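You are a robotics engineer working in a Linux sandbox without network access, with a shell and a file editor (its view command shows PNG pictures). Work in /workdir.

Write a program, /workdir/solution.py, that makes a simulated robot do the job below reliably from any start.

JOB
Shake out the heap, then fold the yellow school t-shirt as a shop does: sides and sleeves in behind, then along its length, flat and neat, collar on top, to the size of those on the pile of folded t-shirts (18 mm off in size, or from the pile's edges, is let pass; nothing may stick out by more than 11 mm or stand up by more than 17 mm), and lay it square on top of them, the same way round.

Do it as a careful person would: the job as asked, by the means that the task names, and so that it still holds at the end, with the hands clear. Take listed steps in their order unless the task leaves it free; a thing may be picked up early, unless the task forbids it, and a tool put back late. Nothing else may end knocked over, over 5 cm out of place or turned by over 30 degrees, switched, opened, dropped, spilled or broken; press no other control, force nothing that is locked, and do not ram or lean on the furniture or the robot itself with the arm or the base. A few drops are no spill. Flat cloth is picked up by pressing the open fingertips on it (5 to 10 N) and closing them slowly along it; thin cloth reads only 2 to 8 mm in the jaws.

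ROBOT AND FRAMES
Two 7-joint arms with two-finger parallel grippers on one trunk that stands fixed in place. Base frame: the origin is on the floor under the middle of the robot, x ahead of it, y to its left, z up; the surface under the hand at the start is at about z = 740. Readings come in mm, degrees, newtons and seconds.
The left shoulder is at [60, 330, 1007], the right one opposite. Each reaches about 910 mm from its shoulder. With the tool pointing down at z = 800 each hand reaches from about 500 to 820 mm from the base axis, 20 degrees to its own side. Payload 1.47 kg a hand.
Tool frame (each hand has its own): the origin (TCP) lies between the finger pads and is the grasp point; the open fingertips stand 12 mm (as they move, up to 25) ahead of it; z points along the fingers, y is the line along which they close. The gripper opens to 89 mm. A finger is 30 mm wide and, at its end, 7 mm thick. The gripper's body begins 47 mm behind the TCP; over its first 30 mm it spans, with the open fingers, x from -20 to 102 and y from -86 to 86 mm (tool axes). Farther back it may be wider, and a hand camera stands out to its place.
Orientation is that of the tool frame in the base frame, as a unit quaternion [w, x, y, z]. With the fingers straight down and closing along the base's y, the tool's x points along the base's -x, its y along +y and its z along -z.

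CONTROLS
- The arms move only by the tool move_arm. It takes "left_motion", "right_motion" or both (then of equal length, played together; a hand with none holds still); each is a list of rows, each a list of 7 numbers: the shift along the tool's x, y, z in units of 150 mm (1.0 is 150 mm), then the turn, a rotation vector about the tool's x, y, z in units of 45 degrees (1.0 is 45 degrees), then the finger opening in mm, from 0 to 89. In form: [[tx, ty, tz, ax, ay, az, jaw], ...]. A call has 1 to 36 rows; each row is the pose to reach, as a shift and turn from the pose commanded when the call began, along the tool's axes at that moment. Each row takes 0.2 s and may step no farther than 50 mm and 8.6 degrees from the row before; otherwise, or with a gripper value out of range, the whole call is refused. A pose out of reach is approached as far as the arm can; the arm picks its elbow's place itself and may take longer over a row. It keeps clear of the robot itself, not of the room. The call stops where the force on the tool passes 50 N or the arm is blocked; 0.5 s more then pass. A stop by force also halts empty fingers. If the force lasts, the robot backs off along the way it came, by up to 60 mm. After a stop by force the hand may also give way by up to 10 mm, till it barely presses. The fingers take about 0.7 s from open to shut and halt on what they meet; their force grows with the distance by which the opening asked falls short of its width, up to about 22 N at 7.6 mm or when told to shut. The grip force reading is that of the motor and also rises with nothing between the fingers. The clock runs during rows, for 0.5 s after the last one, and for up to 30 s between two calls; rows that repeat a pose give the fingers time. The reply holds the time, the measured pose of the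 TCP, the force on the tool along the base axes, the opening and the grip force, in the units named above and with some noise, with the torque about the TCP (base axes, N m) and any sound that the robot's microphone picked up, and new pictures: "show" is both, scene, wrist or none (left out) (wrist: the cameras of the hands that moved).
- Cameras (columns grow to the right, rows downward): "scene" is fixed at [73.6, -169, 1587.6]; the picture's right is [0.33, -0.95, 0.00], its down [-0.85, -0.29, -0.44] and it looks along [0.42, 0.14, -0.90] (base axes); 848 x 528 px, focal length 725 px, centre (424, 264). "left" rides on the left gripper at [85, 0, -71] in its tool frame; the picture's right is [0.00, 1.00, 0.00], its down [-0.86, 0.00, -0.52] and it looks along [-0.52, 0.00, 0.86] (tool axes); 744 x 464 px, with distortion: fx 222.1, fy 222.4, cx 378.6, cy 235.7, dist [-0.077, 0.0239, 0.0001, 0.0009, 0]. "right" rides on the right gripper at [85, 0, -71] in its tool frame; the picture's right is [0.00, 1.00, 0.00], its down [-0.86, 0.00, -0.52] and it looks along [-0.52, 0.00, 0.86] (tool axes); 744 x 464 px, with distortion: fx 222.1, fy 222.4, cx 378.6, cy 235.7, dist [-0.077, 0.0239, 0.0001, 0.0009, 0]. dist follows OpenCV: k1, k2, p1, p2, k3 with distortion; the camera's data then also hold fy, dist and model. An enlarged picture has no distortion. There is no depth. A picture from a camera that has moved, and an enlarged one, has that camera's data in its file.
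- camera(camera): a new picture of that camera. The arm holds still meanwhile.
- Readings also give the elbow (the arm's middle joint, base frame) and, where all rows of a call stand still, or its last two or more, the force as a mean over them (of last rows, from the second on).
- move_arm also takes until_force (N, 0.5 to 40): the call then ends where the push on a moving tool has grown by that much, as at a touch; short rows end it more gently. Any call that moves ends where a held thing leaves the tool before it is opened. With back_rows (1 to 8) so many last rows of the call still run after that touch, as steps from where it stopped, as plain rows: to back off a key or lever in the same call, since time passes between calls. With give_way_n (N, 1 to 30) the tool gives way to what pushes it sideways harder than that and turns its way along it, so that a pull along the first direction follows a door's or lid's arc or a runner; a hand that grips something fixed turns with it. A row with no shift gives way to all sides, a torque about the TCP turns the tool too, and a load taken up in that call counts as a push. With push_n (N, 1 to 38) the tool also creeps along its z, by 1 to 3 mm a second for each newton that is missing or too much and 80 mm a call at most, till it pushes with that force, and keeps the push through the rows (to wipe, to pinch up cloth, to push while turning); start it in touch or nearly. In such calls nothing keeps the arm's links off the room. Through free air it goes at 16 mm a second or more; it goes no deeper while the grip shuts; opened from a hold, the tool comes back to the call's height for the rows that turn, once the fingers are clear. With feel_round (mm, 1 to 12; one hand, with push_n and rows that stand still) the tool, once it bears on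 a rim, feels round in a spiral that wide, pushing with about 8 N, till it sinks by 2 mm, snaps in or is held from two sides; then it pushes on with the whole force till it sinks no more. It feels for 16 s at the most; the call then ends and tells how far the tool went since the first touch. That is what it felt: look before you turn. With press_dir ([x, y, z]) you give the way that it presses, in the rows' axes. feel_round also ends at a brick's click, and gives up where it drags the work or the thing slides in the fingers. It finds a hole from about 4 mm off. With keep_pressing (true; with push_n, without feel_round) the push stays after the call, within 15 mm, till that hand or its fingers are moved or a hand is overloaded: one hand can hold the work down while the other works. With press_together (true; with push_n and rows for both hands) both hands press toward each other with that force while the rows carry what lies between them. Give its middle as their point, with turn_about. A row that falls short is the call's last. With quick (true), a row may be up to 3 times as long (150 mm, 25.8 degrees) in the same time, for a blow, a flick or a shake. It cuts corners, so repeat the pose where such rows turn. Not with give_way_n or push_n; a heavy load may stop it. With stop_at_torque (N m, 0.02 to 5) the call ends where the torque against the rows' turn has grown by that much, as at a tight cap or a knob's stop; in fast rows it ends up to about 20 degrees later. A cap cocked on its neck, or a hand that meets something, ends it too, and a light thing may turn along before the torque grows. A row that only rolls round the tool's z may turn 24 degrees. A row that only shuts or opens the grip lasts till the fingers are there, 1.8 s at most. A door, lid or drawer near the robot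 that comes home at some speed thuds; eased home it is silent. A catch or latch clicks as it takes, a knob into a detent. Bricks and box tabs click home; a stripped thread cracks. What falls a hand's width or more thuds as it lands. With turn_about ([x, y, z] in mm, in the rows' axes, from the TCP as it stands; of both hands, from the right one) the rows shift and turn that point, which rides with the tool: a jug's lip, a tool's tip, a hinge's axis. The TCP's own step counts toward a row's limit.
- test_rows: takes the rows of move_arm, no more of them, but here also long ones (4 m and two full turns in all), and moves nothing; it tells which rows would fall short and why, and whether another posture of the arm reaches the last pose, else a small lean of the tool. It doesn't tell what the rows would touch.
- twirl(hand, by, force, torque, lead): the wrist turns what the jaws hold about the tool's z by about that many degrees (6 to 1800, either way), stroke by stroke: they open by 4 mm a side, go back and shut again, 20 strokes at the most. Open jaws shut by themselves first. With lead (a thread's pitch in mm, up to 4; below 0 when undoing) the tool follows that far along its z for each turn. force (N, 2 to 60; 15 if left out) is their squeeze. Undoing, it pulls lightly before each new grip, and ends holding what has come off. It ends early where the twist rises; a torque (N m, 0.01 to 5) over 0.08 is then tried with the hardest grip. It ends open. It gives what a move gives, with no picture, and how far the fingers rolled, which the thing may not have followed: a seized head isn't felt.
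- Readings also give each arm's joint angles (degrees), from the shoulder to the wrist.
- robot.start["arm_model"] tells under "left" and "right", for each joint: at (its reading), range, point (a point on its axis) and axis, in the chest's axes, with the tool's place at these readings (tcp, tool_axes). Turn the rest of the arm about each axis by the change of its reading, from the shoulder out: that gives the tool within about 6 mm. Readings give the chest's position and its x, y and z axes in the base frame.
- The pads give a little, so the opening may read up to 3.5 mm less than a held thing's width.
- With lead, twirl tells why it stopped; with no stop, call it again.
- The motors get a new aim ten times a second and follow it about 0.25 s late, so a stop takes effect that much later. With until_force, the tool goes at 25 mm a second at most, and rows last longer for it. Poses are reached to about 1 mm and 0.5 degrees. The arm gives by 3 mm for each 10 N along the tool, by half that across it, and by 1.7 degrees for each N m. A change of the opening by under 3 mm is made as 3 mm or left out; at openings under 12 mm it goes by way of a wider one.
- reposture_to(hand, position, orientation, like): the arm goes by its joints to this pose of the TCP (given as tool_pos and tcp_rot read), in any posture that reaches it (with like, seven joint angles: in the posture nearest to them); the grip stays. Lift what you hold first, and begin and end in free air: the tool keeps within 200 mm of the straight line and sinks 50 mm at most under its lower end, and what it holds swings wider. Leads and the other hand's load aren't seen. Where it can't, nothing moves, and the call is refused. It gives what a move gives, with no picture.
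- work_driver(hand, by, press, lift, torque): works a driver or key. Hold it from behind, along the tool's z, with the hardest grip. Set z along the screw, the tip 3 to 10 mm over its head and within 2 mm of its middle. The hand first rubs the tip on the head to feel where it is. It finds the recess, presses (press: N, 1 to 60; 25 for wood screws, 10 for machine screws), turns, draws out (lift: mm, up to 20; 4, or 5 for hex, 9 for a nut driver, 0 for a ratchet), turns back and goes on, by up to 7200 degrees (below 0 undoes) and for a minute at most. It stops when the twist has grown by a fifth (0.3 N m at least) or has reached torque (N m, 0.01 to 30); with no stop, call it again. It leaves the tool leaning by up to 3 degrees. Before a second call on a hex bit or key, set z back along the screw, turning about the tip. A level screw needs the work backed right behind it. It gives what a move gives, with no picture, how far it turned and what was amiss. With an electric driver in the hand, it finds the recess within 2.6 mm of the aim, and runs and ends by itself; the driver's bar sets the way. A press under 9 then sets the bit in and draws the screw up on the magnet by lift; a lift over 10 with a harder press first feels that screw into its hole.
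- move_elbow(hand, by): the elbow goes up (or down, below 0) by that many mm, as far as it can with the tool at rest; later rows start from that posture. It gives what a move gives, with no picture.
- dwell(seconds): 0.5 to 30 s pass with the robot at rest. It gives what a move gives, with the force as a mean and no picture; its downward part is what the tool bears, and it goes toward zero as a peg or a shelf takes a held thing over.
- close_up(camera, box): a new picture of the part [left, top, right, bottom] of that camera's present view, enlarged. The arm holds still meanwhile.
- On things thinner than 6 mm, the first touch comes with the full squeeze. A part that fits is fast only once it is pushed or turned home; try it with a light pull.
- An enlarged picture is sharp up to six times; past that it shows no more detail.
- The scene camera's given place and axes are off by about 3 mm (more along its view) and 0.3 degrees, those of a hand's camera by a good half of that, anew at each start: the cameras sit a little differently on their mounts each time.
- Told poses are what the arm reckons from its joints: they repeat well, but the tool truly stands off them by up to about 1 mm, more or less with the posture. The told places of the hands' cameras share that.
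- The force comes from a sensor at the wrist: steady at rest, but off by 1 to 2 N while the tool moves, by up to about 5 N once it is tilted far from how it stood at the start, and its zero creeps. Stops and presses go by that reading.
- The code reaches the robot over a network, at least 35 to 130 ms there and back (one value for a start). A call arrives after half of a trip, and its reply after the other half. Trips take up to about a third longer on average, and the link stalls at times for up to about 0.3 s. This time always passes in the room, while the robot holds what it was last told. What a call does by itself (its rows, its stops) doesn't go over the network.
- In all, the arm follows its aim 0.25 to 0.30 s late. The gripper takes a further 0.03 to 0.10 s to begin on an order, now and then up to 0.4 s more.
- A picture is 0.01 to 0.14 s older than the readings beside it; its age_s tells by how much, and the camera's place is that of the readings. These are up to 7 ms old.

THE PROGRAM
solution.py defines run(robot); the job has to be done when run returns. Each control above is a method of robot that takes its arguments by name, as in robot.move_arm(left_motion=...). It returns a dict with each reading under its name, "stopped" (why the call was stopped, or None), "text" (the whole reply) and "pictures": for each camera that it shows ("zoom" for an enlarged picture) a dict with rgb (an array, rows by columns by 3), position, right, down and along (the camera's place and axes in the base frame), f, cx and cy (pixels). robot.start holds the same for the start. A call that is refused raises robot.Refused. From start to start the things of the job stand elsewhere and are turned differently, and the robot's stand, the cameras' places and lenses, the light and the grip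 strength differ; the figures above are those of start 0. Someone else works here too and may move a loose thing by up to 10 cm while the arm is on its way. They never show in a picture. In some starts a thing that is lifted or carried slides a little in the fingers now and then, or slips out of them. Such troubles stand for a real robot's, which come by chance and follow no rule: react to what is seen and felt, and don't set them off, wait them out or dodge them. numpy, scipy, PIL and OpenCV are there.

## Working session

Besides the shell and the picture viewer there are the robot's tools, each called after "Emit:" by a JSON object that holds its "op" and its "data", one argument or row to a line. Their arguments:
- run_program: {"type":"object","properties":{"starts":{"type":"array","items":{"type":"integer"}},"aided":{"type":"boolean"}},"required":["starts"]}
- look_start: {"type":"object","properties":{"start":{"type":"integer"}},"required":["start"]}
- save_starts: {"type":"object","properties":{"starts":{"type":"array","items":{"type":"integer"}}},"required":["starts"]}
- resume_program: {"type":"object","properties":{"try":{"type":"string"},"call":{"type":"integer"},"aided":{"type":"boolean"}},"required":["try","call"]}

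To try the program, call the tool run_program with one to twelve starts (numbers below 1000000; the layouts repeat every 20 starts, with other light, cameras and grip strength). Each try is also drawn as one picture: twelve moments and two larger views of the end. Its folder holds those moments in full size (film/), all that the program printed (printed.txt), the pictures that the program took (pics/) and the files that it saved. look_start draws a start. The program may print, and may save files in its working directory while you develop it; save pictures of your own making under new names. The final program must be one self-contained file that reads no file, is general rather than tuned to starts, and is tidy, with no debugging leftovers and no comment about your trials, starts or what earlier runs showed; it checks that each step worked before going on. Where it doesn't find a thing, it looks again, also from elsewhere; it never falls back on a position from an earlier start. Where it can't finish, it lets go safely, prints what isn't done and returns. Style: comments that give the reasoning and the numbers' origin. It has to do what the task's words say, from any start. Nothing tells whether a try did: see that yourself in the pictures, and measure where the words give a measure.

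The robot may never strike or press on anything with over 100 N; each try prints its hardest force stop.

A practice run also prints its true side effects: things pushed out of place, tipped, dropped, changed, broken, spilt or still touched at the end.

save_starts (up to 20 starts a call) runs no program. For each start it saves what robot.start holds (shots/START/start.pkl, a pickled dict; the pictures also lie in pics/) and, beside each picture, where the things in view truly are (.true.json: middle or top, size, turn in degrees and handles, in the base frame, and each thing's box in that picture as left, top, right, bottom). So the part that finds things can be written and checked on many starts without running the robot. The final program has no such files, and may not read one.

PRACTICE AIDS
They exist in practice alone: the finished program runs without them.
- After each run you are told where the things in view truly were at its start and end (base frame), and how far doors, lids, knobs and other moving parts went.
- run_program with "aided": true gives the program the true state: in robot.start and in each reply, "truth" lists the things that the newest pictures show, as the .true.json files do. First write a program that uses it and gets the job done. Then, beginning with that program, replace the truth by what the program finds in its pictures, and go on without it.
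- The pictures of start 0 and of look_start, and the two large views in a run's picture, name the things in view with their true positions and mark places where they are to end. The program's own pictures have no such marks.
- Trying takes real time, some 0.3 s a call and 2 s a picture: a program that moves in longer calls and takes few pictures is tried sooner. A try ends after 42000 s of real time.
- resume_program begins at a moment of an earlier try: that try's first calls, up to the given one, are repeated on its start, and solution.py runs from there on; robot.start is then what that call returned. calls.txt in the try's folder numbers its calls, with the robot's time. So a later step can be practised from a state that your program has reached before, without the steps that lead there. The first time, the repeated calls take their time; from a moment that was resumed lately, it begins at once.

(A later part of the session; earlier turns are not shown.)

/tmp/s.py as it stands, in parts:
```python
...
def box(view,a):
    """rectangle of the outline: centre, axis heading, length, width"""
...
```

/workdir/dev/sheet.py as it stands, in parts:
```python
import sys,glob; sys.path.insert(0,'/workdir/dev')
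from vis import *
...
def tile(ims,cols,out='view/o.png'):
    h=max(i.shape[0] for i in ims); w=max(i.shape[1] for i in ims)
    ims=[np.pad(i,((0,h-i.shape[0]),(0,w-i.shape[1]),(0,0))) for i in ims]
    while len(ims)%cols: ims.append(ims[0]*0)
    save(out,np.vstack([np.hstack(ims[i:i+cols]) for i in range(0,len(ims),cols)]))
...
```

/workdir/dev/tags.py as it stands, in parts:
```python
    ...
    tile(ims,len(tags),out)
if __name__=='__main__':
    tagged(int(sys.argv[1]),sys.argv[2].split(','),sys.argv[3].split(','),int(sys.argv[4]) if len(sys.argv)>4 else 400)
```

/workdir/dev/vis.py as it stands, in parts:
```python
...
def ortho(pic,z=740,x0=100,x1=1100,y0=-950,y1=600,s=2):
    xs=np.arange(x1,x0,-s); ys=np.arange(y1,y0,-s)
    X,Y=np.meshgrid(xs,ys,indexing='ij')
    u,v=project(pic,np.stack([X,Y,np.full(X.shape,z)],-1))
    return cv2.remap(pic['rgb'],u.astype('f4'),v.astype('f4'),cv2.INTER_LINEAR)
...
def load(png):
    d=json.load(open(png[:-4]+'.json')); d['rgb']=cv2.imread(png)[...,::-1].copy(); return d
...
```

View /workdir/view/o.png

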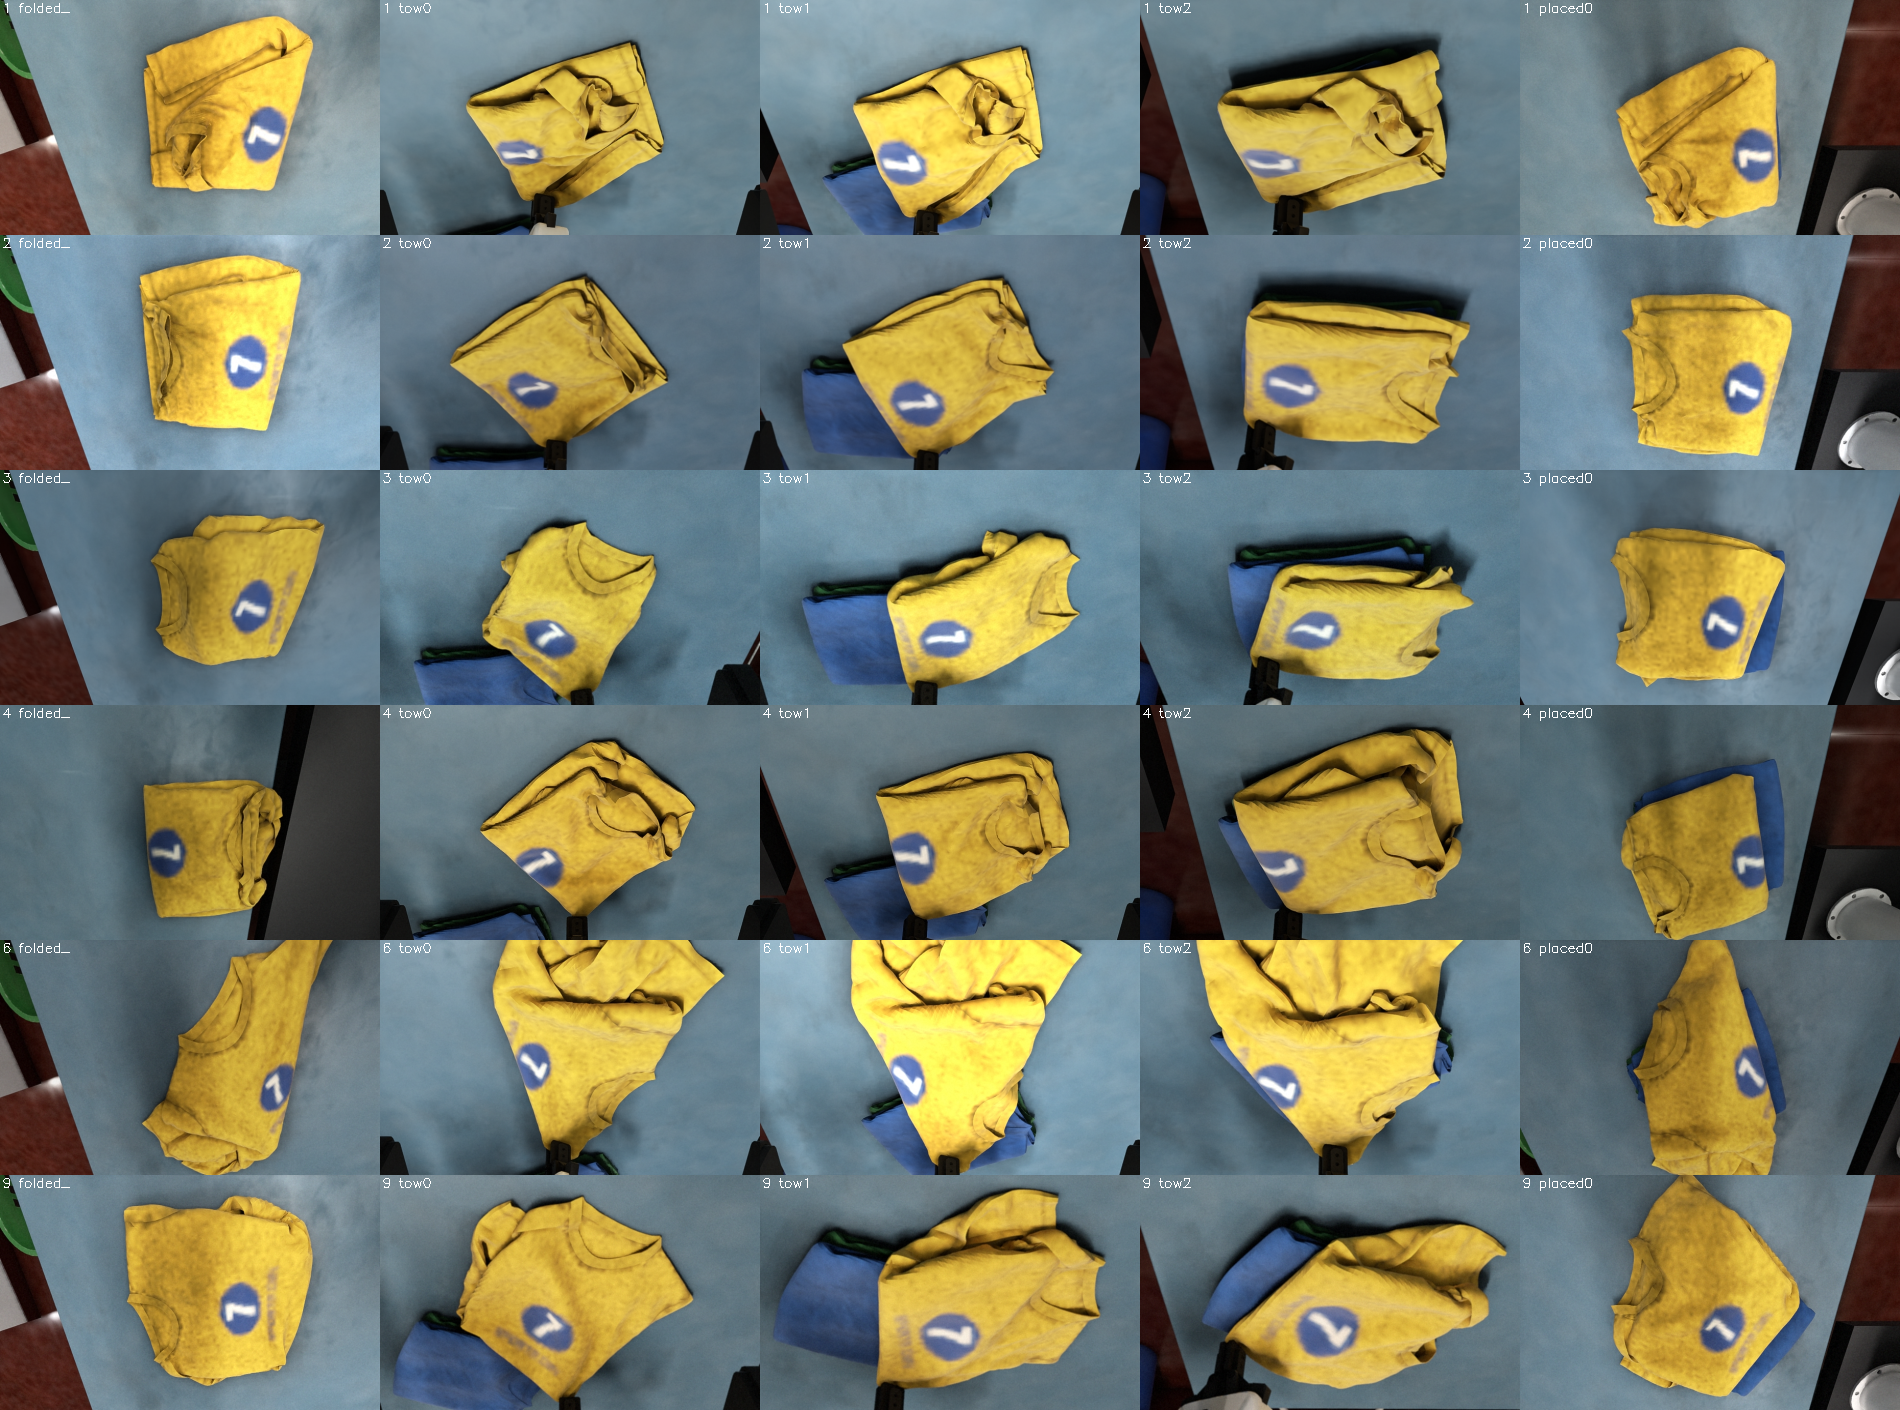

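View /workdir/runs/009_start2/film.png

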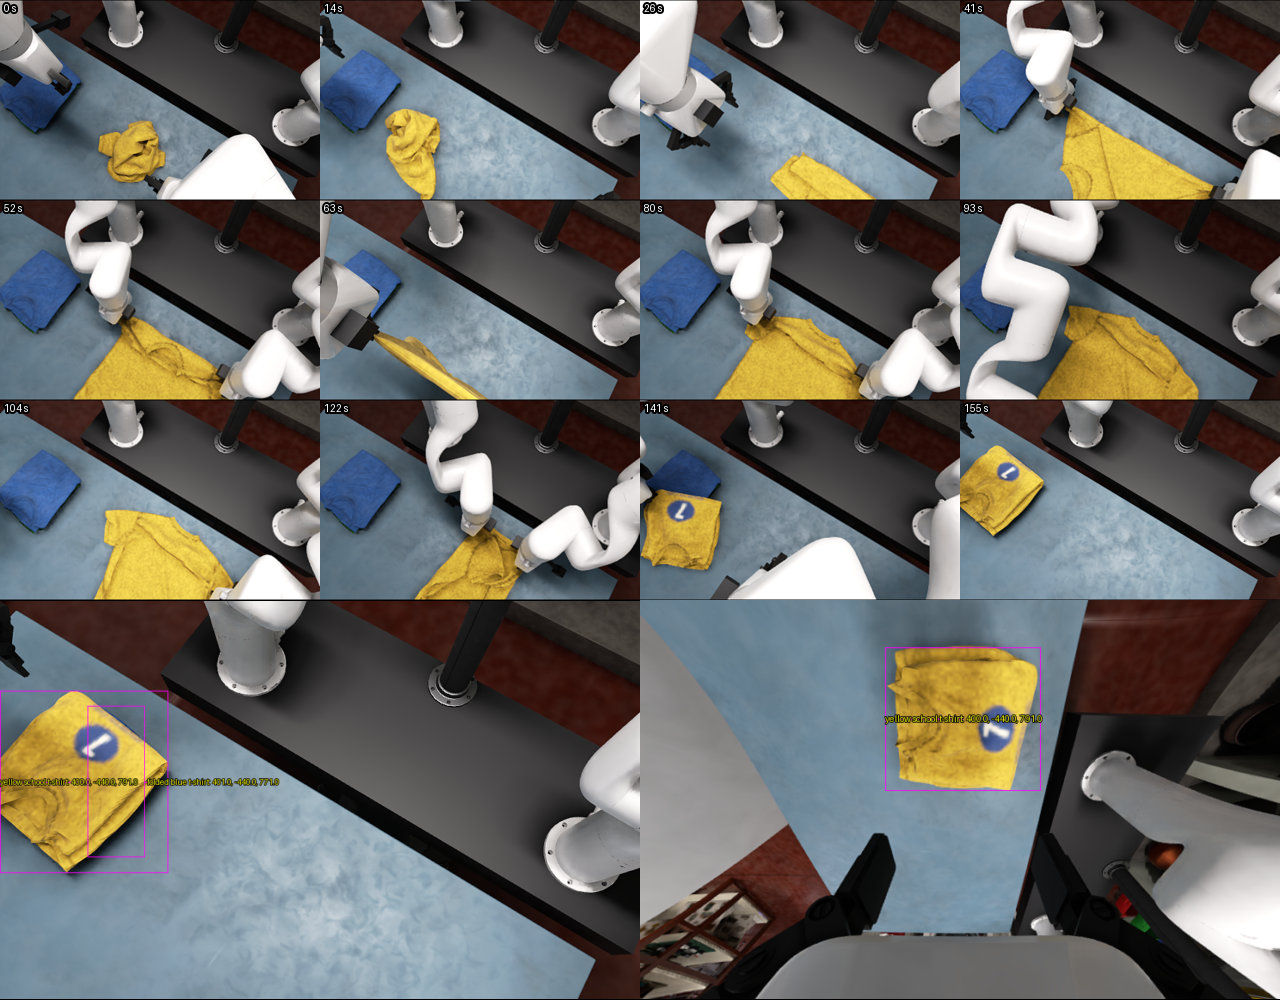

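```bash
cd /workdir; sed -n '/SNAP look3/,$p' runs/009_start2/log.txt | cut -c1-200
```

```text
SNAP look3 n 39 own [[706.0, 215.0, 742.0], [696.0, -129.0, 755.0], [323.0, -217.0, 751.0], [332.0, 277.0, 741.0]] neck [259.0, 40.0, 742.0] open 0.9 top 772.0 mid [450.0, 39.0, 745.0]
FIT {'top': 0.5, 'hem': 1.0, 'body': 1.0} cover 0.9 outside 64.1 badge 0.0 span 251.3 246.6 length 462.0 a 360.6 t [244.4, 38.5]
FOLD hemleft [('left', [682.0, 188.0], [683.0, 118.0], 181)]
  #40 rows 16q t 86.7 dt 4.5 real 106 gap 486 
      left [682.2, 188.2, 776.6, 180.6, 0.0, 0.0, 0.0] off [-0.6, -0.4, 0.4] 0.5 open 3.6 F [0.1, 0.0, 0.0]
      right [480.0, -400.0, 1120.0, -270.0, 0.0, 12.0, 89.0] off [-0.5, -1.1, 1.5] 0.2 open 88.4 F [-0.7, 0.1, -0.4]
  #42 rows 5 t 88.4 dt 1.7 real 68 gap 471 
      left [683.0, 117.8, 775.6, 180.6, 0.0, 0.0, 0.0] off [0.0, -1.1, 1.4] 0.4 open 3.6 F [-0.1, -0.1, 0.5]
FOLD hemright [('right', [676.0, -104.0], [675.0, -30.0], -179)]
  #44 rows 21q t 93.4 dt 5.0 real 147 gap 381 
      left [480.0, 400.0, 1120.0, 270.0, 0.0, -12.0, 89.0] off [-0.5, -1.1, 0.8] 0.4 open 88.8 F [0.0, -0.3, 0.0]
      right [675.9, -103.9, 776.6, -179.4, 0.0, 0.0, 0.0] off [-1.0, -1.6, 0.3] 0.3 open 3.1 F [-0.3, 0.3, -0.3]
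  #46 rows 5 t 95.2 dt 1.8 real 61 gap 394 
      right [675.1, -30.2, 775.6, -179.4, 0.0, 0.0, 0.0] off [-0.8, -1.4, 0.7] 0.3 open 3.1 F [-0.2, 0.2, 0.1]
  #48 rows 10q t 98.8 dt 3.6 real 66 gap 337 
      left [480.0, 305.0, 1120.0, 270.0, 0.0, -12.0, 89.0] off [0.3, 0.2, 0.8] 0.4 open 88.8 F [-0.1, -0.3, 0.2]
      right [480.0, -235.0, 1120.0, -270.0, 0.0, 12.0, 89.0] off [-0.6, -1.6, 1.0] 0.1 open 88.8 F [-0.6, 0.0, -0.6]
SNAP hems n 50 own [[696.0, 97.0, 756.0], [686.0, -13.0, 755.0], [345.0, -214.0, 753.0], [357.0, 281.0, 743.0]] neck [256.0, 41.0, 742.0] open 0.8 top 767.0 mid [457.0, 39.0, 746.0]
FOLD sleeveleft [('left', [384.0, 248.0], [379.0, 31.0], 181)]
  #51 rows 16q t 104.2 dt 5.4 real 143 gap 497 
      left [384.4, 248.1, 776.6, 180.6, 0.0, 0.0, 0.0] off [-0.6, -2.8, 1.0] 0.2 open 3.1 F [0.1, 0.0, 0.0]
      right [480.0, -400.0, 1120.0, -270.0, 0.0, 12.0, 89.0] off [-0.2, -1.2, 1.0] 0.1 open 88.8 F [-0.6, -0.1, -0.4]
  #53 rows 8 t 107.3 dt 3.1 real 125 gap 358 
      left [379.5, 30.9, 775.6, 180.6, 0.0, 0.0, 0.0] off [0.7, -1.4, 1.3] 0.3 open 3.1 F [0.4, 0.0, 0.5]
FOLD sleeveright [('right', [356.0, -172.0], [379.0, 49.0], -179)]
  #55 rows 21q t 112.2 dt 4.9 real 184 gap 304 
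      left [480.0, 400.0, 1120.0, 270.0, 0.0, -12.0, 89.0] off [-1.0, -0.6, 0.9] 0.3 open 88.8 F [0.2, 0.0, 0.2]
      right [355.6, -171.9, 776.6, -179.4, 0.0, 0.0, 0.0] off [-1.3, -2.7, 0.3] 0.4 open 4.0 F [-0.4, 0.1, -0.1]
  #57 rows 8 t 114.7 dt 2.5 real 117 gap 297 
      right [379.3, 48.9, 778.6, -179.4, 0.0, 0.0, 0.0] off [-1.5, -2.1, 0.4] 0.1 open 4.0 F [-0.4, 0.1, 0.1]
  #59 rows 10q t 117.7 dt 3.0 real 112 gap 225 
      left [480.0, 305.0, 1120.0, 270.0, 0.0, -12.0, 89.0] off [-0.3, -0.5, 0.9] 0.3 open 88.8 F [0.2, -0.1, 0.1]
      right [480.0, -235.0, 1120.0, -270.0, 0.0, 12.0, 89.0] off [-0.7, -1.7, 0.7] 0.3 open 88.8 F [-0.6, 0.1, -0.4]
SNAP strip n 61 own [[686.0, 81.0, 754.0], [684.0, -12.0, 755.0], [379.0, 108.0, 765.0], [358.0, 22.0, 755.0]] neck [242.0, 41.0, 742.0] open 0.6 top 774.0 mid [458.0, 45.0, 748.0]
BOX [474.5, 42.4] 358.8 size [464.2, 217.6] out lo [16.2, 12.2] out hi [1.6, 7.3]
strip length 471.7
FOLD length [('left', [297.0, 134.0], [651.0, 126.0], 269), ('right', [293.0, -42.0], [648.0, -49.0], -271)]
  #62 rows 14q t 121.6 dt 3.9 real 124 gap 66 
      left [296.8, 133.9, 777.6, 268.8, 0.0, 0.0, 0.0] off [-0.2, -1.5, 1.1] 0.3 open 3.6 F [0.1, -0.4, 0.2]
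      right [293.1, -41.7, 777.6, -271.2, 0.0, 0.0, 0.0] off [-1.5, -2.8, 0.5] 0.3 open 4.0 F [-0.5, 0.2, 0.0]
  #65 rows 8q t 124.0 dt 2.4 real 123 gap 66 
      left [651.4, 126.5, 784.6, 268.8, 0.0, 0.0, 0.0] off [3.1, -0.2, 4.4] 0.4 open 3.6 F [0.8, -0.6, 2.0]
      right [647.7, -49.1, 784.6, -271.2, 0.0, 0.0, 0.0] off [1.0, -1.4, 3.7] 0.4 open 4.0 F [0.0, 0.8, 1.8]
  #68 rows 9q t 126.8 dt 2.8 real 120 gap 66 
      left [480.0, 400.0, 1120.0, 270.0, 0.0, -12.0, 89.0] off [-2.0, 0.5, 2.6] 0.4 open 88.8 F [0.0, -0.4, 0.7]
      right [588.7, 65.0, 1080.0, -270.0, 8.0, 6.0, 89.0] off [-2.5, -0.2, 2.0] 0.3 open 88.8 F [-1.1, 0.3, 0.0]
SNAP folded n 69 own [[687.0, 81.0, 751.0], [686.0, -19.0, 749.0], [607.0, 49.0, 745.0], [615.0, 8.0, 749.0]] neck [664.0, 34.0, 760.0] open 0.3 top 791.0 mid [589.0, 40.0, 752.0]
BOX [591.0, 36.9] 359.3 size [227.0, 238.9] out lo [2.6, 6.9] out hi [2.5, 2.9]
TOW (10, 620, 620, 39, 514, 0, 0, 611)
tow yaw -225.7 -4.3 room 97.6
  #70 rows 14q t 130.5 dt 3.7 real 116 gap 321 
      left [480.0, 430.0, 1120.0, 270.0, 0.0, -12.0, 89.0] off [-0.3, -0.4, 1.0] 0.3 open 88.8 F [0.4, -0.2, 0.2]
      right [497.5, -60.1, 778.6, -225.7, 0.0, 0.0, 0.0] off [-0.9, -2.8, -0.4] 0.3 open 0.0 F [-0.5, 0.3, 0.1]
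EMPTY ['right']
  #72 rows 12q t 133.6 dt 3.1 real 174 gap 419 
      left [480.0, 430.0, 1120.0, 270.0, 0.0, -12.0, 89.0] off [-0.6, -0.6, 0.8] 0.3 open 88.8 F [0.2, -0.2, 0.2]
      right [506.1, -51.8, 777.6, -225.7, 0.0, 0.0, 0.0] off [-2.0, -2.0, 0.2] 0.3 open 4.4 F [-0.3, 0.1, 0.0]
  #74 rows 10q t 137.1 dt 3.5 real 176 gap 382 
      left [544.7, 189.4, 1130.0, 270.0, 0.0, -12.0, 89.0] off [0.4, -1.2, 1.3] 0.3 open 88.8 F [0.2, -0.4, 0.2]
      right [521.5, -260.4, 818.6, -192.7, 0.0, 0.0, 0.0] off [-0.9, -0.4, 1.6] 0.3 open 4.4 F [-0.4, 0.2, -0.2]
SNAP tow0 n 75 own [[585.0, -51.0, 750.0], [644.0, -133.0, 749.0], [539.0, -125.0, 745.0], [569.0, -155.0, 749.0]] neck [596.0, -103.0, 762.0] open 0.3 top 804.0 mid [529.0, -142.0, 754.0]
planned [521.5, -260.4] turn 392.3
  #76 rows 11q t 140.8 dt 3.7 real 146 gap 351 
      left [503.0, 0.0, 1130.0, 270.0, 0.0, -12.0, 89.0] off [2.0, 1.6, 2.0] 0.3 open 88.8 F [-0.2, -0.4, 0.1]
      right [464.7, -468.0, 839.5, -200.1, 0.0, 0.0, 0.0] off [-0.3, -2.2, 1.1] 0.2 open 4.4 F [-0.3, 0.8, -0.2]
SNAP tow1 n 77 own [[574.0, -271.0, 749.0], [608.0, -365.0, 748.0], [516.0, -330.0, 768.0], [540.0, -366.0, 777.0]] neck [609.0, -310.0, 748.0] open 0.3 top 825.0 mid [502.0, -348.0, 773.0]
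planned [464.7, -468.0] turn 384.9
  #78 rows 8q t 143.1 dt 2.3 real 99 gap 341 
      left [391.5, 0.0, 1130.0, 270.0, 0.0, -12.0, 89.0] off [3.7, 3.4, 0.4] 0.4 open 88.8 F [1.1, 0.8, -0.4]
      right [300.5, -529.8, 817.6, -230.0, 0.0, 0.0, 0.0] off [0.3, -1.8, 1.5] 0.3 open 4.4 F [-0.2, 1.0, 0.3]
SNAP tow2 n 79 own [[506.0, -409.0, 790.0], [497.0, -507.0, 790.0], [422.0, -431.0, 786.0], [423.0, -477.0, 791.0]] neck [517.0, -463.0, 789.0] open 0.3 top 820.0 mid [401.0, -441.0, 791.0]
planned [300.5, -529.8] turn 355.0
  #80 rows 8q t 146.4 dt 3.3 real 50 gap 333 
      left [480.0, 400.0, 1120.0, 270.0, 0.0, -12.0, 89.0] off [0.4, -4.1, 1.6] 0.1 open 88.8 F [0.2, -0.4, 0.0]
      right [401.0, -415.0, 1080.0, -270.0, 0.0, 0.0, 89.0] off [0.4, -2.3, 2.0] 0.2 open 88.8 F [-0.4, 0.4, -0.1]
SNAP placed0 n 81 own [[506.0, -408.0, 790.0], [497.0, -507.0, 790.0], [422.0, -431.0, 786.0], [423.0, -477.0, 791.0]] neck [517.0, -463.0, 789.0] open 0.3 top 820.0 mid [401.0, -441.0, 791.0]
BOX [406.6, -441.8] -4.7 size [227.0, 228.7] out lo [6.5, 8.1] out hi [8.7, 6.9]
RESULT off [5.8, -1.3] turn 0.3 size 227.0 228.7
  #82 rows 2q t 147.5 dt 1.1 real 3 gap 522 
      right [406.6, -441.8, 830.7, -274.7, 0.0, 0.0, 80.0] off [-0.1, -3.7, 2.6] 0.4 open 80.4 F [-0.5, 0.2, 0.2]
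  #83 rows 7 t 149.8 dt 2.3 real 60 gap 528 stopped in row 7 (right hand): the force on the tool changed by as much as was asked; the commanded pose now lies on the row's line, as far along as the too
      right [406.6, -441.8, 797.7, -274.7, 0.0, 0.0, 80.0] off [1.8, -3.3, 8.1] 0.1 open 73.3 F [-2.0, 0.6, 8.0]
pressed at 9.1
  #84 rows 1 t 151.1 dt 1.3 real 60 gap 528 
      right [408.4, -445.1, 805.8, -274.6, 0.0, 0.0, 80.0] off [-0.6, -0.2, -1.2] 0.2 open 78.3 F [-0.2, 1.0, 4.2]
  #85 rows 3 t 152.3 dt 1.2 real 59 gap 528 
      right [401.0, -440.0, 805.8, -275.0, 0.0, 0.0, 80.0] off [0.0, -0.8, -1.1] 0.3 open 78.8 F [1.4, -1.2, 3.3]
  #86 rows 4q t 154.6 dt 2.3 real 36 gap 520 
      left [480.0, 400.0, 1120.0, 270.0, 0.0, -12.0, 89.0] off [-0.8, -1.1, 1.4] 0.3 open 88.8 F [0.2, -0.6, 0.4]
      right [401.0, -415.0, 1080.0, -270.0, 0.0, 0.0, 89.0] off [-2.3, 0.7, -3.7] 0.4 open 88.4 F [-0.6, 0.3, -0.1]
SNAP placed1 n 87 own [[505.0, -409.0, 790.0], [496.0, -507.0, 791.0], [421.0, -429.0, 786.0], [421.0, -475.0, 795.0]] neck [513.0, -462.0, 792.0] open 0.3 top 819.0 mid [400.0, -440.0, 791.0]
BOX [406.0, -441.5] -4.9 size [226.2, 229.1] out lo [5.9, 8.2] out hi [8.9, 6.1]
RESULT off [5.1, -1.0] turn 0.1 size 226.2 229.1
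```

```bash
cd /workdir; cat > dev/mg.py <<'E'
import sys; sys.path.insert(0,'/workdir/dev')
from sheet import *
def mg(n,s,tag,box=(190,810,-270,340),sc=1.3,z=744):
    fs=[f'runs/{n:03d}_start{s}/z_{tag}_{h}.png' for h in ('left','right')]; fs=[f for f in fs if os.path.exists(f)]
    if not fs: return np.zeros((10,10,3),'u1')
    ims=[ortho(load(f),z,*box,s=sc) for f in fs]
    if len(ims)==2:
        m=[i[i.min(2)>0].mean(0) for i in ims]; ims[1]=np.clip(ims[1]*(m[0]/m[1]),0,255).astype('u1')
        c=int((box[3]-35)/sc); im=np.hstack([ims[0][:,:c],ims[1][:,c:]])
    else: im=ims[0]
    im=np.ascontiguousarray(im); cv2.putText(im,f'{s} {tag}',(2,14),0,.5,(255,255,255)); return im
if __name__=='__main__':
    n=int(sys.argv[1]); items=[x.split(':') for x in sys.argv[2].split(',')]
    tile([mg(n,s,t,sc=float(sys.argv[4]) if len(sys.argv)>4 else 1.3) for s,t in items],int(sys.argv[3]))
E
python3 dev/mg.py 9 1:look2,2:look2,3:look1,4:look3,9:look2,10:look4,11:look4,8:look2,1:strip,2:strip,3:strip,4:strip 4
```

```text
(no output)
```

View /workdir/view/o.png

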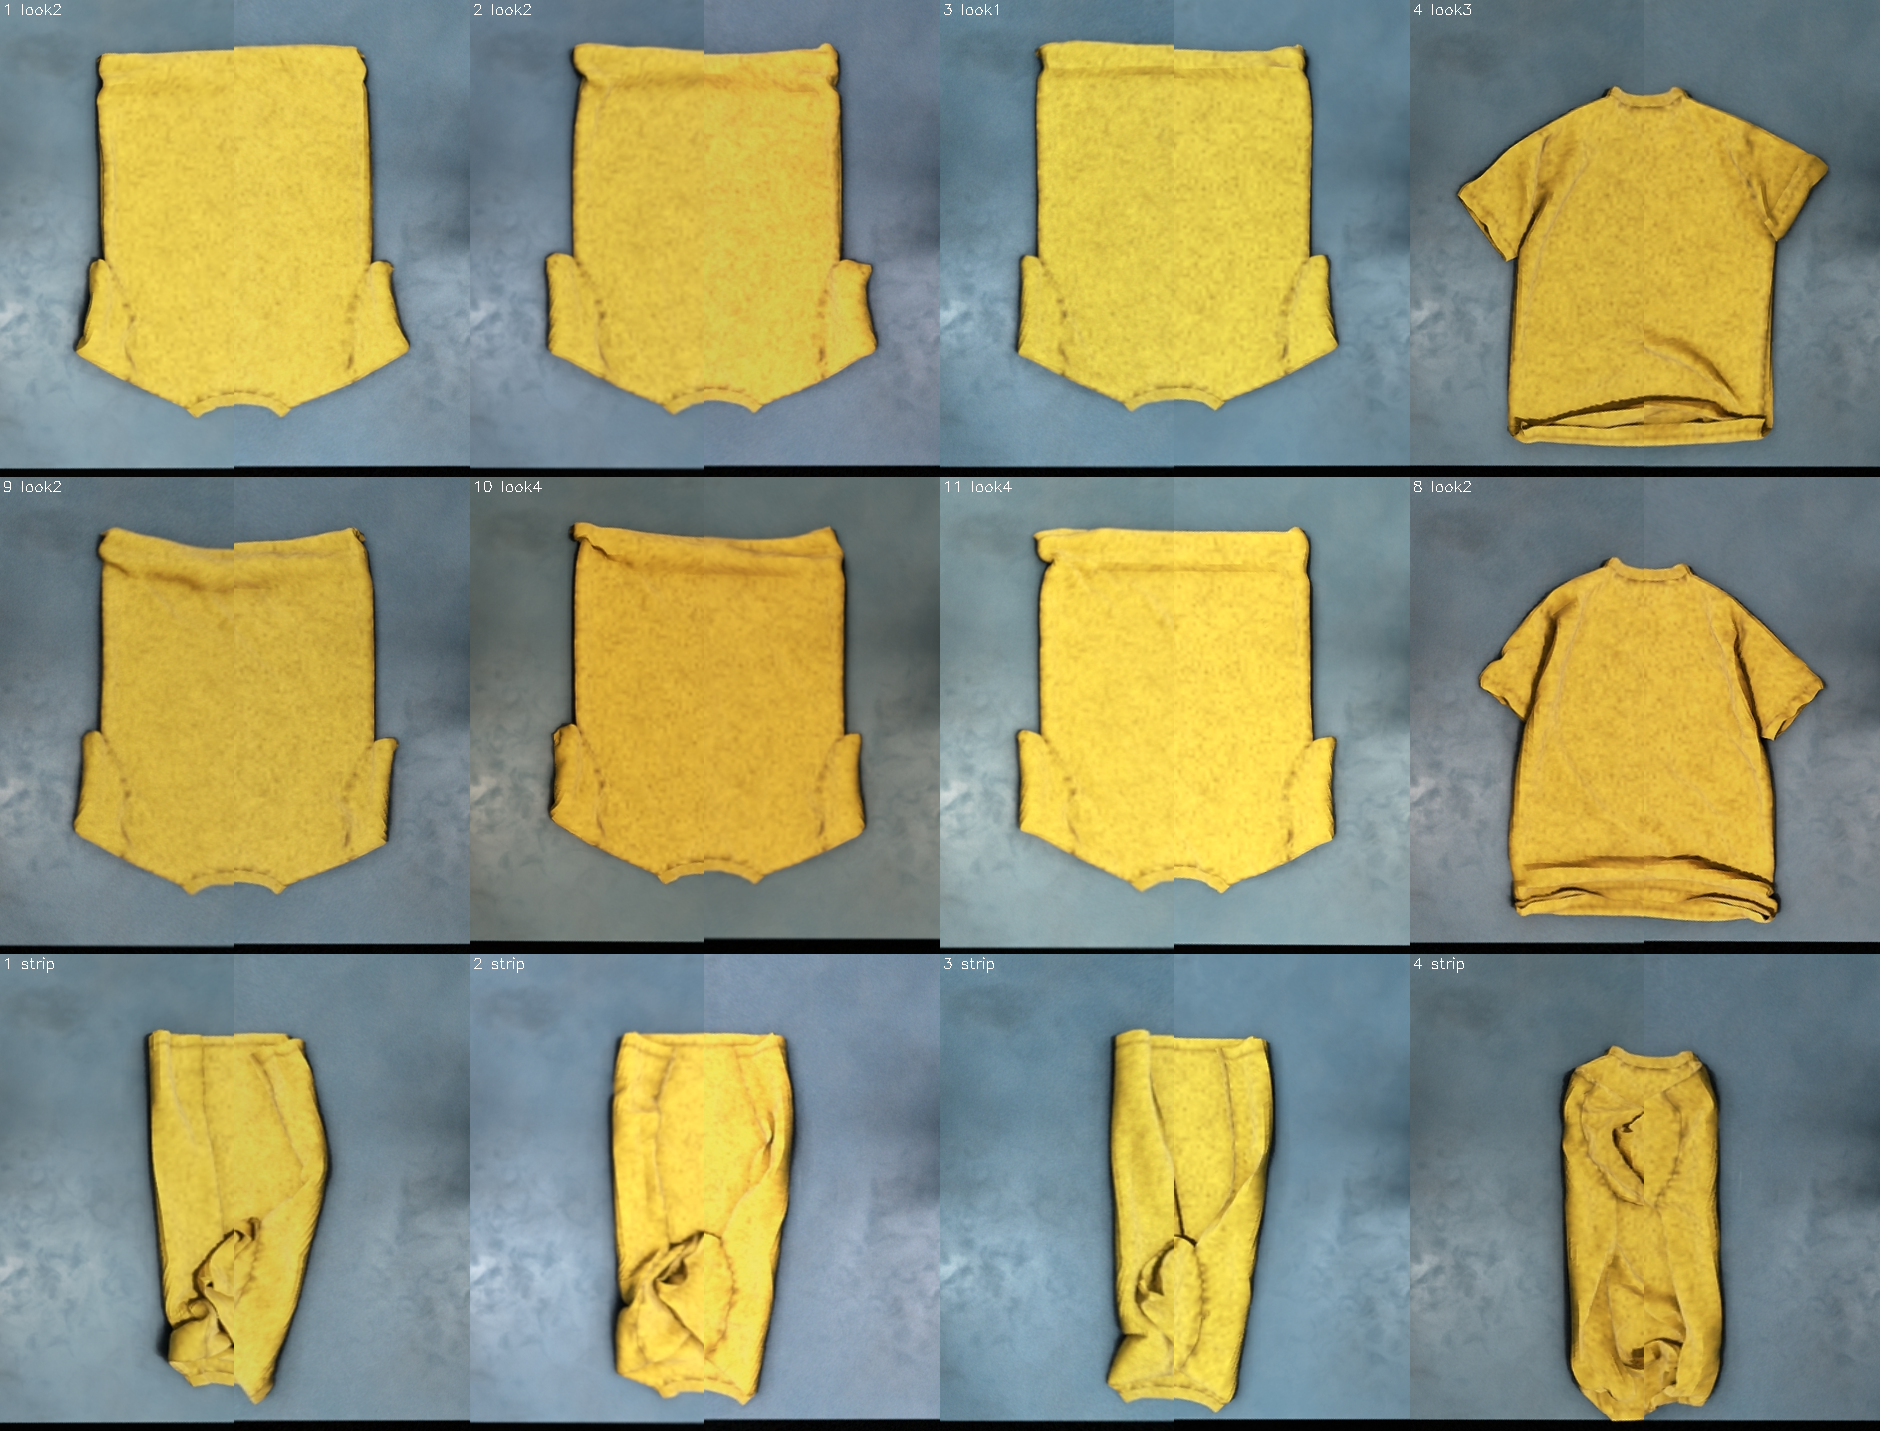

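```bash
cd /workdir; for x in 1:look2 2:look2 3:look1 4:look3 9:look2 10:look4 11:look4 8:look2 6:look1; do grep "SNAP ${x#*:} " runs/009_start${x%:*}/log.txt | sed "s/^/${x%:*} /" | sed 's/\.0//g'| cut -c1-170; done
python3 - <<'E'
import sys; sys.path.insert(0,'dev')
from sheet import *
ims=[]
for s,t in [(1,'lay1'),(2,'lay1'),(3,'lay0'),(9,'lay1'),(10,'lay3'),(4,'lay2')]:
    row=[]
    for h in ('left','right'):
        im=cv2.imread(f'runs/009_start{s}/z_{t}_pinch0_{h}.png')[...,::-1]; im=cv2.resize(im,(360,300),interpolation=cv2.INTER_AREA); cv2.putText(im,f'{s} {t} {h}',(2,12),0,.5,(255,0,0)); ims.append(im)
tile(ims,4)
E
sed -n '/HOLD top/,/SNAP look1/p' runs/009_start0/log.txt | head -24 | cut -c1-220; sed -n '/HOLD top/,/SNAP look2/p' runs/009_start5/log.txt | head -14| cut -c1-220
```

```text
1 SNAP look2 n 32 own [[735, 209, 742], [736, -125, 742], [361, -144, 744], [390, 194, 741]] neck [284, 27, 742] open 0.9 top 766 mid [502, 30, 745]
2 SNAP look2 n 32 own [[741, 208, 742], [750, -134, 747], [371, -144, 743], [381, 193, 741]] neck [289, 26, 742] open 0.9 top 766 mid [507, 28, 745]
3 SNAP look1 n 25 own [[740, 217, 742], [747, -132, 741], [373, -118, 742], [376, 178, 741]] neck [290, 37, 742] open 0.9 top 761 mid [510, 38, 744]
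4 SNAP look3 n 42 own [[268, -119, 750], [267, 204, 756], [567, 275, 744], [607, -188, 752]] neck [688, 34, 742] open 0.9 top 767 mid [464, 36, 745]
9 SNAP look2 n 32 own [[740, 208, 742], [725, -131, 742], [379, -103, 741], [375, 185, 744]] neck [283, 34, 742] open 0.9 top 770 mid [501, 34, 746]
10 SNAP look4 n 52 own [[740, 211, 742], [738, -121, 742], [383, -114, 749], [384, 185, 741]] neck [293, 30, 742] open 0.8 top 766 mid [509, 31, 745]
11 SNAP look4 n 52 own [[739, 218, 742], [741, -129, 742], [377, -113, 741], [383, 190, 742]] neck [289, 31, 742] open 0.9 top 761 mid [506, 35, 745]
8 SNAP look2 n 35 own [[250, -137, 767], [261, 207, 754], [551, 247, 743], [544, -195, 748]] neck [691, 33, 742] open 0.8 top 770 mid [464, 34, 746]
6 SNAP look1 n 25 own [[748, 206, 746], [746, -125, 745], [429, -139, 748], [412, 178, 741]] neck [321, 42, 742] open 0.8 top 767 mid [536, 37, 745]
HOLD top [288.9, 170.5] [545.9, -111.3] [132, -228]
  #14 rows 18q t 49.2 dt 5.5 real 114 gap 210 
      left [288.9, 170.5, 776.6, 131.9, 0.0, 0.0, 0.0] off [0.1, 5.0, -3.2] 0.5 open 4.1 F [0.0, 0.1, -0.1]
      right [545.9, -111.3, 776.6, -228.1, 0.0, 0.0, 0.0] off [-0.0, -5.6, -2.2] 0.7 open 3.7 F [-0.1, 0.3, -0.1]
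  #17 rows 30q t 56.1 dt 6.9 real 389 gap 208 
      left [325.0, 228.7, 771.6, 270.0, 0.0, 0.0, 0.0] off [-0.2, 5.1, -2.2] 0.5 open 3.7 F [0.5, 0.3, 2.5]
      right [325.0, -158.7, 771.6, -270.0, 0.0, 0.0, 0.0] off [-0.2, -4.0, -0.9] 0.4 open 0.0 F [0.0, 0.4, 0.2]
  #18 rows 8q t 58.5 dt 2.4 real 60 gap 277 
      left [480.0, 305.0, 1120.0, 270.0, 0.0, -12.0, 89.0] off [-1.5, 3.8, -2.3] 0.5 open 88.8 F [0.1, 0.0, 0.4]
      right [480.0, -235.0, 1120.0, -270.0, 0.0, 12.0, 89.0] off [0.3, -2.5, -0.7] 0.7 open 88.8 F [-0.4, -0.1, -0.1]
SNAP look1 n 20 own [[676.0, 219.0, 763.0], [776.0, 271.0, 746.0], [709.0, 384.0, 741.0], [296.0, 207.0, 742.0]] neck [482.0, 247.0, 742.0] open 0.4 top 789.0 mid [557.0, 261.0, 753.0]
HOLD top [295.2, 333.5] [601.3, 118.3] [325, -215]
  #31 rows 15q t 97.2 dt 3.6 real 15 gap 241  right hand out of reach, approached as far as the arm can: row 4 (row 4: joint 1 at its end (1 is at the shoulder); short by 86.0 mm and 10.0 degrees)
      left [295.2, 333.5, 776.6, 325.4, 0.0, 0.0, 0.0] off [13.9, 19.9, 60.9] 0.1 open 49.6 F [0.1, 0.1, 0.3]
      right [601.3, 118.3, 776.6, -214.6, 0.0, 0.0, 0.0] off [-8.5, -49.8, 111.3] 11.3 open 50.3 F [0.1, 0.2, -0.2]
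  #34 rows 27q t 98.7 dt 1.5 real 7 gap 221  right hand out of reach, approached as far as the arm can: row 1 (row 1: joint 1 at its end (1 is at the shoulder); short by 21.0 mm and 2.0 degrees)
      left [325.0, 225.1, 771.6, 270.0, 0.0, 0.0, 0.0] off [-19.8, 90.0, 112.3] 55.6 open 0.0 F [0.1, 0.1, 0.1]
      right [325.0, -155.1, 771.6, -270.0, 0.0, 0.0, 0.0] off [268.1, 222.7, 117.5] 45.5 open 0.0 F [0.0, 0.2, -0.2]
  #35 rows 9q t 99.8 dt 1.1 real 6 gap 250  right hand out of reach, approached as far as the arm can: row 2 (row 2: joint 1 at its end (1 is at the shoulder); short by 27.0 mm and 1.0 degrees)
      left [480.0, 305.0, 1120.0, 270.0, 0.0, -12.0, 89.0] off [-186.4, 9.9, -310.5] 56.7 open 22.6 F [0.1, 0.0, 0.2]
      right [480.0, -235.0, 1120.0, -270.0, 0.0, 12.0, 89.0] off [106.8, 302.0, -281.8] 46.1 open 22.9 F [-0.1, 0.2, 0.0]
SNAP look3 n 37 own [[523.0, 83.0, 741.0], [327.0, -164.0, 743.0], [644.0, 63.0, 749.0], [276.0, 329.0, 741.0]] neck [498.0, 303.0, 742.0] open 0.6 top 780.0 mid [415.0, 139.0, 747.0]
FIT {'top': 0.0, 'hem': 0.36, 'body': 0.0} cover 0.1 outside 2.0 badge 0.0 span 181.4 -78.7 length 337.9 a 225.8 t [871.7, 177.3]
  #38 rows 17q t 105.4 dt 5.6 real 172 gap 269 
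HOLD top [276.7, 312.9] [525.1, 30.5] [311, -229]
  #24 rows 14q t 76.4 dt 4.0 real 119 gap 258 
      left [276.7, 312.9, 776.6, 310.7, 0.0, 0.0, 0.0] off [-0.7, 1.6, 0.3] 0.3 open 3.6 F [-0.2, 0.0, 0.0]
      right [525.1, 30.5, 776.6, -229.3, 0.0, 0.0, 0.0] off [0.2, -1.6, 0.7] 0.1 open 3.6 F [-0.1, 0.4, 0.1]
  #27 rows 28q t 83.0 dt 6.6 real 328 gap 245 
      left [325.0, 226.0, 771.6, 270.0, 0.0, 0.0, 0.0] off [-1.1, 1.7, 0.4] 0.2 open 3.6 F [0.1, -0.2, 0.2]
      right [325.0, -156.0, 771.6, -270.0, 0.0, 0.0, 0.0] off [0.4, -1.1, 1.6] 0.2 open 3.1 F [0.0, -0.1, 0.9]
  #28 rows 8q t 85.3 dt 2.3 real 107 gap 272 
      left [480.0, 305.0, 1120.0, 270.0, 0.0, -12.0, 89.0] off [-0.4, -0.6, 0.1] 0.1 open 88.8 F [0.1, 0.2, 0.4]
      right [480.0, -235.0, 1120.0, -270.0, 0.0, 12.0, 89.0] off [0.4, -1.6, 1.1] 0.1 open 88.8 F [-0.4, 0.0, 0.5]
SNAP look2 n 30 own [[524.0, -131.0, 743.0], [313.0, -207.0, 749.0], [412.0, 88.0, 755.0], [360.0, -64.0, 757.0]] neck [316.0, 214.0, 779.0] open 0.4 top 786.0 mid [364.0, 25.0, 755.0]
HOLD top [584.3, 157.6] [356.2, -142.2] [233, -307]
  #41 rows 14q t 120.0 dt 4.0 real 94 gap 239 
      left [584.3, 157.6, 776.6, 232.7, 0.0, 0.0, 0.0] off [-0.8, 0.6, -1.4] 0.4 open 3.6 F [0.4, -0.1, -0.3]
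```

View /workdir/view/o.png

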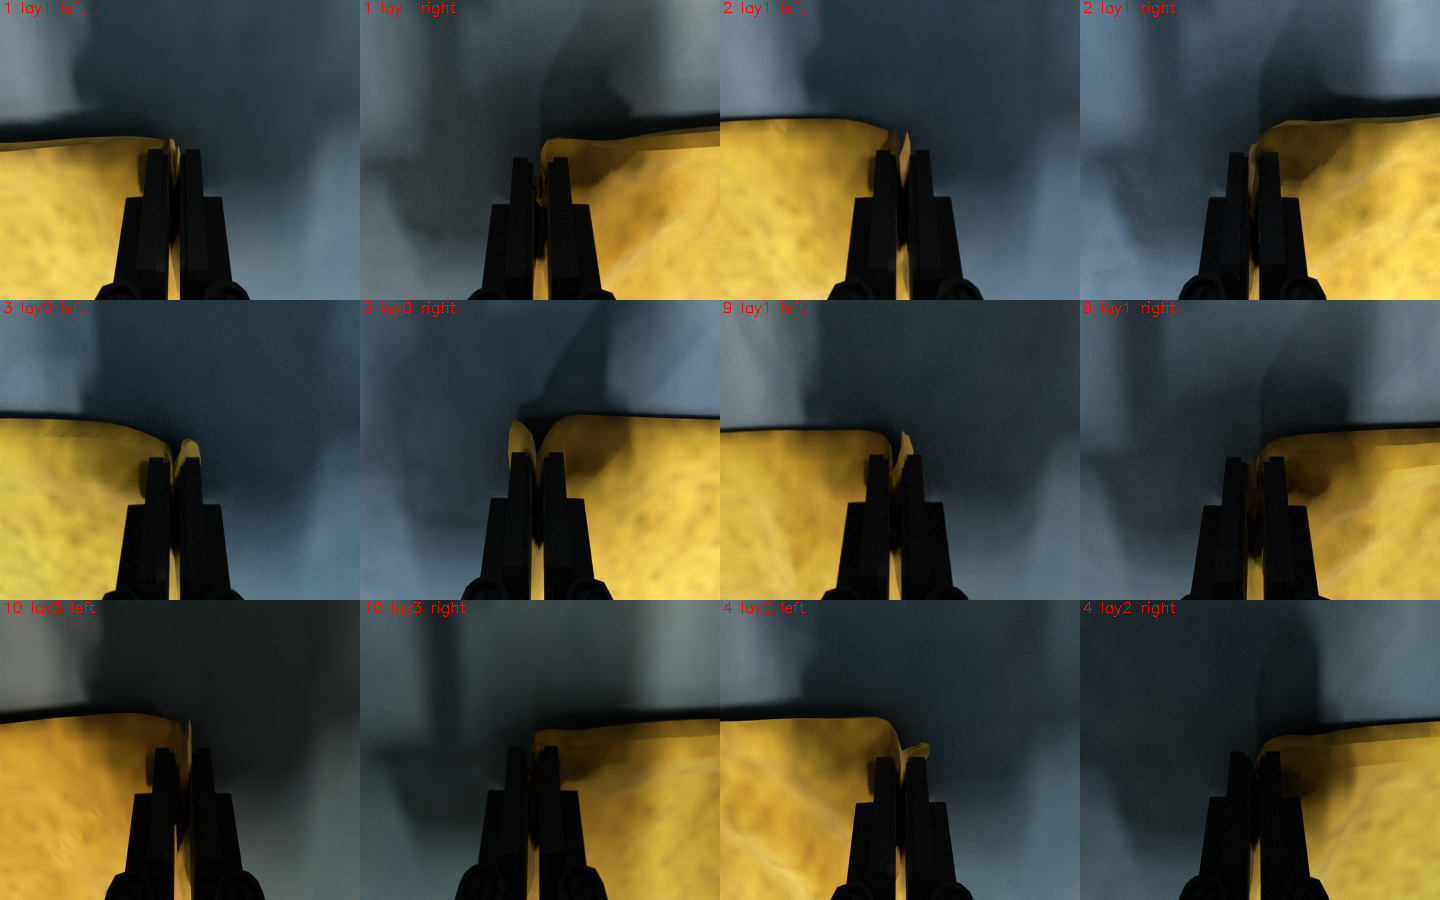

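```bash
cd /workdir; ls runs/009_start10/film runs/009_start10/pics | head -120 | tr '\n' ' '; head -c 1500 runs/009_start10/calls.txt; python3 - <<'E'
import pickle
s=pickle.load(open('shots/0/start.pkl','rb'))
for h in ('left','right'):
    m=s['arm_model'][h]
    print(h,{k:v for k,v in m.items() if k!='joints'} if isinstance(m,dict) else m)
    for j in m['joints']: print(j)
E
```

```text
runs/009_start10/film: 00_0s.png 01_15s.png 02_28s.png 03_42s.png 04_62s.png 05_74s.png 06_85s.png 07_98s.png 08_109s.png 09_121s.png 10_132s.png 11_143s.png  runs/009_start10/pics: 000_left.json 000_left.png 000_right.json 000_right.png 000_scene.json 000_scene.png 005_left.json 005_left.png 010_right.json 010_right.png 018_zoom.json 018_zoom.png 019_zoom.json 019_zoom.png 024_right.json 024_right.png 033_zoom.json 033_zoom.png 034_zoom.json 034_zoom.png 039_right.json 039_right.png 048_zoom.json 048_zoom.png 049_zoom.json 049_zoom.png 052_zoom.json 052_zoom.png 053_zoom.json 053_zoom.png 057_zoom.json 057_zoom.png 058_zoom.json 058_zoom.png 061_zoom.json 061_zoom.png 062_zoom.json 062_zoom.png 064_scene.json 064_scene.png 066_zoom.json 066_zoom.png 067_zoom.json 067_zoom.png 071_zoom.json 071_zoom.png 072_zoom.json 072_zoom.png 1 6.8 s move_arm
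2 14.8 s move_arm
3 15.0 s camera
4 20.6 s move_arm
5 27.6 s move_arm
6 27.7 s camera
7 32.6 s move_arm
8 35.2 s move_arm
9 37.3 s move_arm
10 42.4 s move_arm
11 43.9 s move_arm
12 44.1 s close_up
13 44.2 s close_up
14 54.6 s move_arm
15 62.5 s move_arm
16 62.6 s camera
17 67.8 s move_arm
18 70.5 s move_arm
19 73.5 s move_arm
20 77.9 s move_arm
21 79.6 s move_arm
22 79.7 s close_up
23 79.9 s close_up
24 85.1 s move_arm
25 92.7 s move_arm
26 92.8 s camera
27 98.2 s move_arm
28 100.7 s move_arm
29 103.6 s move_arm
30 109.1 s move_arm
31 110.6 s move_arm
32 110.7 s close_up
33 110.9 s close_up
34 114.9 s move_arm
35 115.1 s close_up
36 115.3 s close_up
37 121.5 s move_arm
38 123.8 s move_arm
39 123.9 s close_up
40 124.0 s close_up
41 128.1 s move_arm
42 128.2 s close_up
43 128.4 s close_up
44 132.2 s move_arm
45 132.3 s camera
46 136.2 s move_arm
47 136.3 s close_up
48 136.5 s close_up
49 138.9 s move_arm
50 142.4 s move_arm
51 142.5 s close_up
52 142.7 s close_up
left {'at': [40.36, -10.9, -12.9, 116.93, -2.49, 73.72, -151.62], 'range': [[-175.0, 175.0], [-116.0, 118.0], [-175.0, 175.0], [-3.0, 181.0], [-175.0, 175.0], [-95.0, 178.0], [-175.0, 175.0]], 'point': [[60.0, 330.0, 0.0], [60.0, 330.0, 0.0], [17.8, 365.9, 287.7], [63.7, 342.3, 297.4], [373.6, 178.6, 275.7], [373.6, 178.6, 275.7], [440.4, 142.4, 178.7]], 'axis': [[0.0, 0.0, -1.0], [0.6476, 0.762, 0.0], [0.1441, -0.1225, -0.982], [0.4643, 0.8847, -0.0422], [-0.8444, 0.4565, 0.2804], [0.4755, 0.8797, -0.0004], [0.0003, 0.0003, 1.0]], 'slides': [False, False, False, False, False, False, False], 'tcp': [440.4, 142.4, 28.9], 'tool_axes': [[-1.0, 0.0002, 0.0003], [0.0002, 1.0, -0.0003], [-0.0003, -0.0003, -1.0]]}Traceback (most recent call last):
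  File "<stdin>", line 6, in <module>
KeyError: 'joints'
```

```bash
cd /workdir; python3 - <<'E'
import sys; sys.path.insert(0,'dev')
from sheet import *
ims=[]
for s,t in [(10,'look4'),(11,'look4'),(2,'look2')]:
    for h in ('left','right'):
        im=cv2.imread(f'runs/009_start{s}/z_{t}_{h}.png')[...,::-1].copy(); cv2.putText(im,f'{s} {t} {h}',(2,12),0,.5,(255,0,0)); ims.append(im)
tile(ims,2)
E
```

```text
(no output)
```

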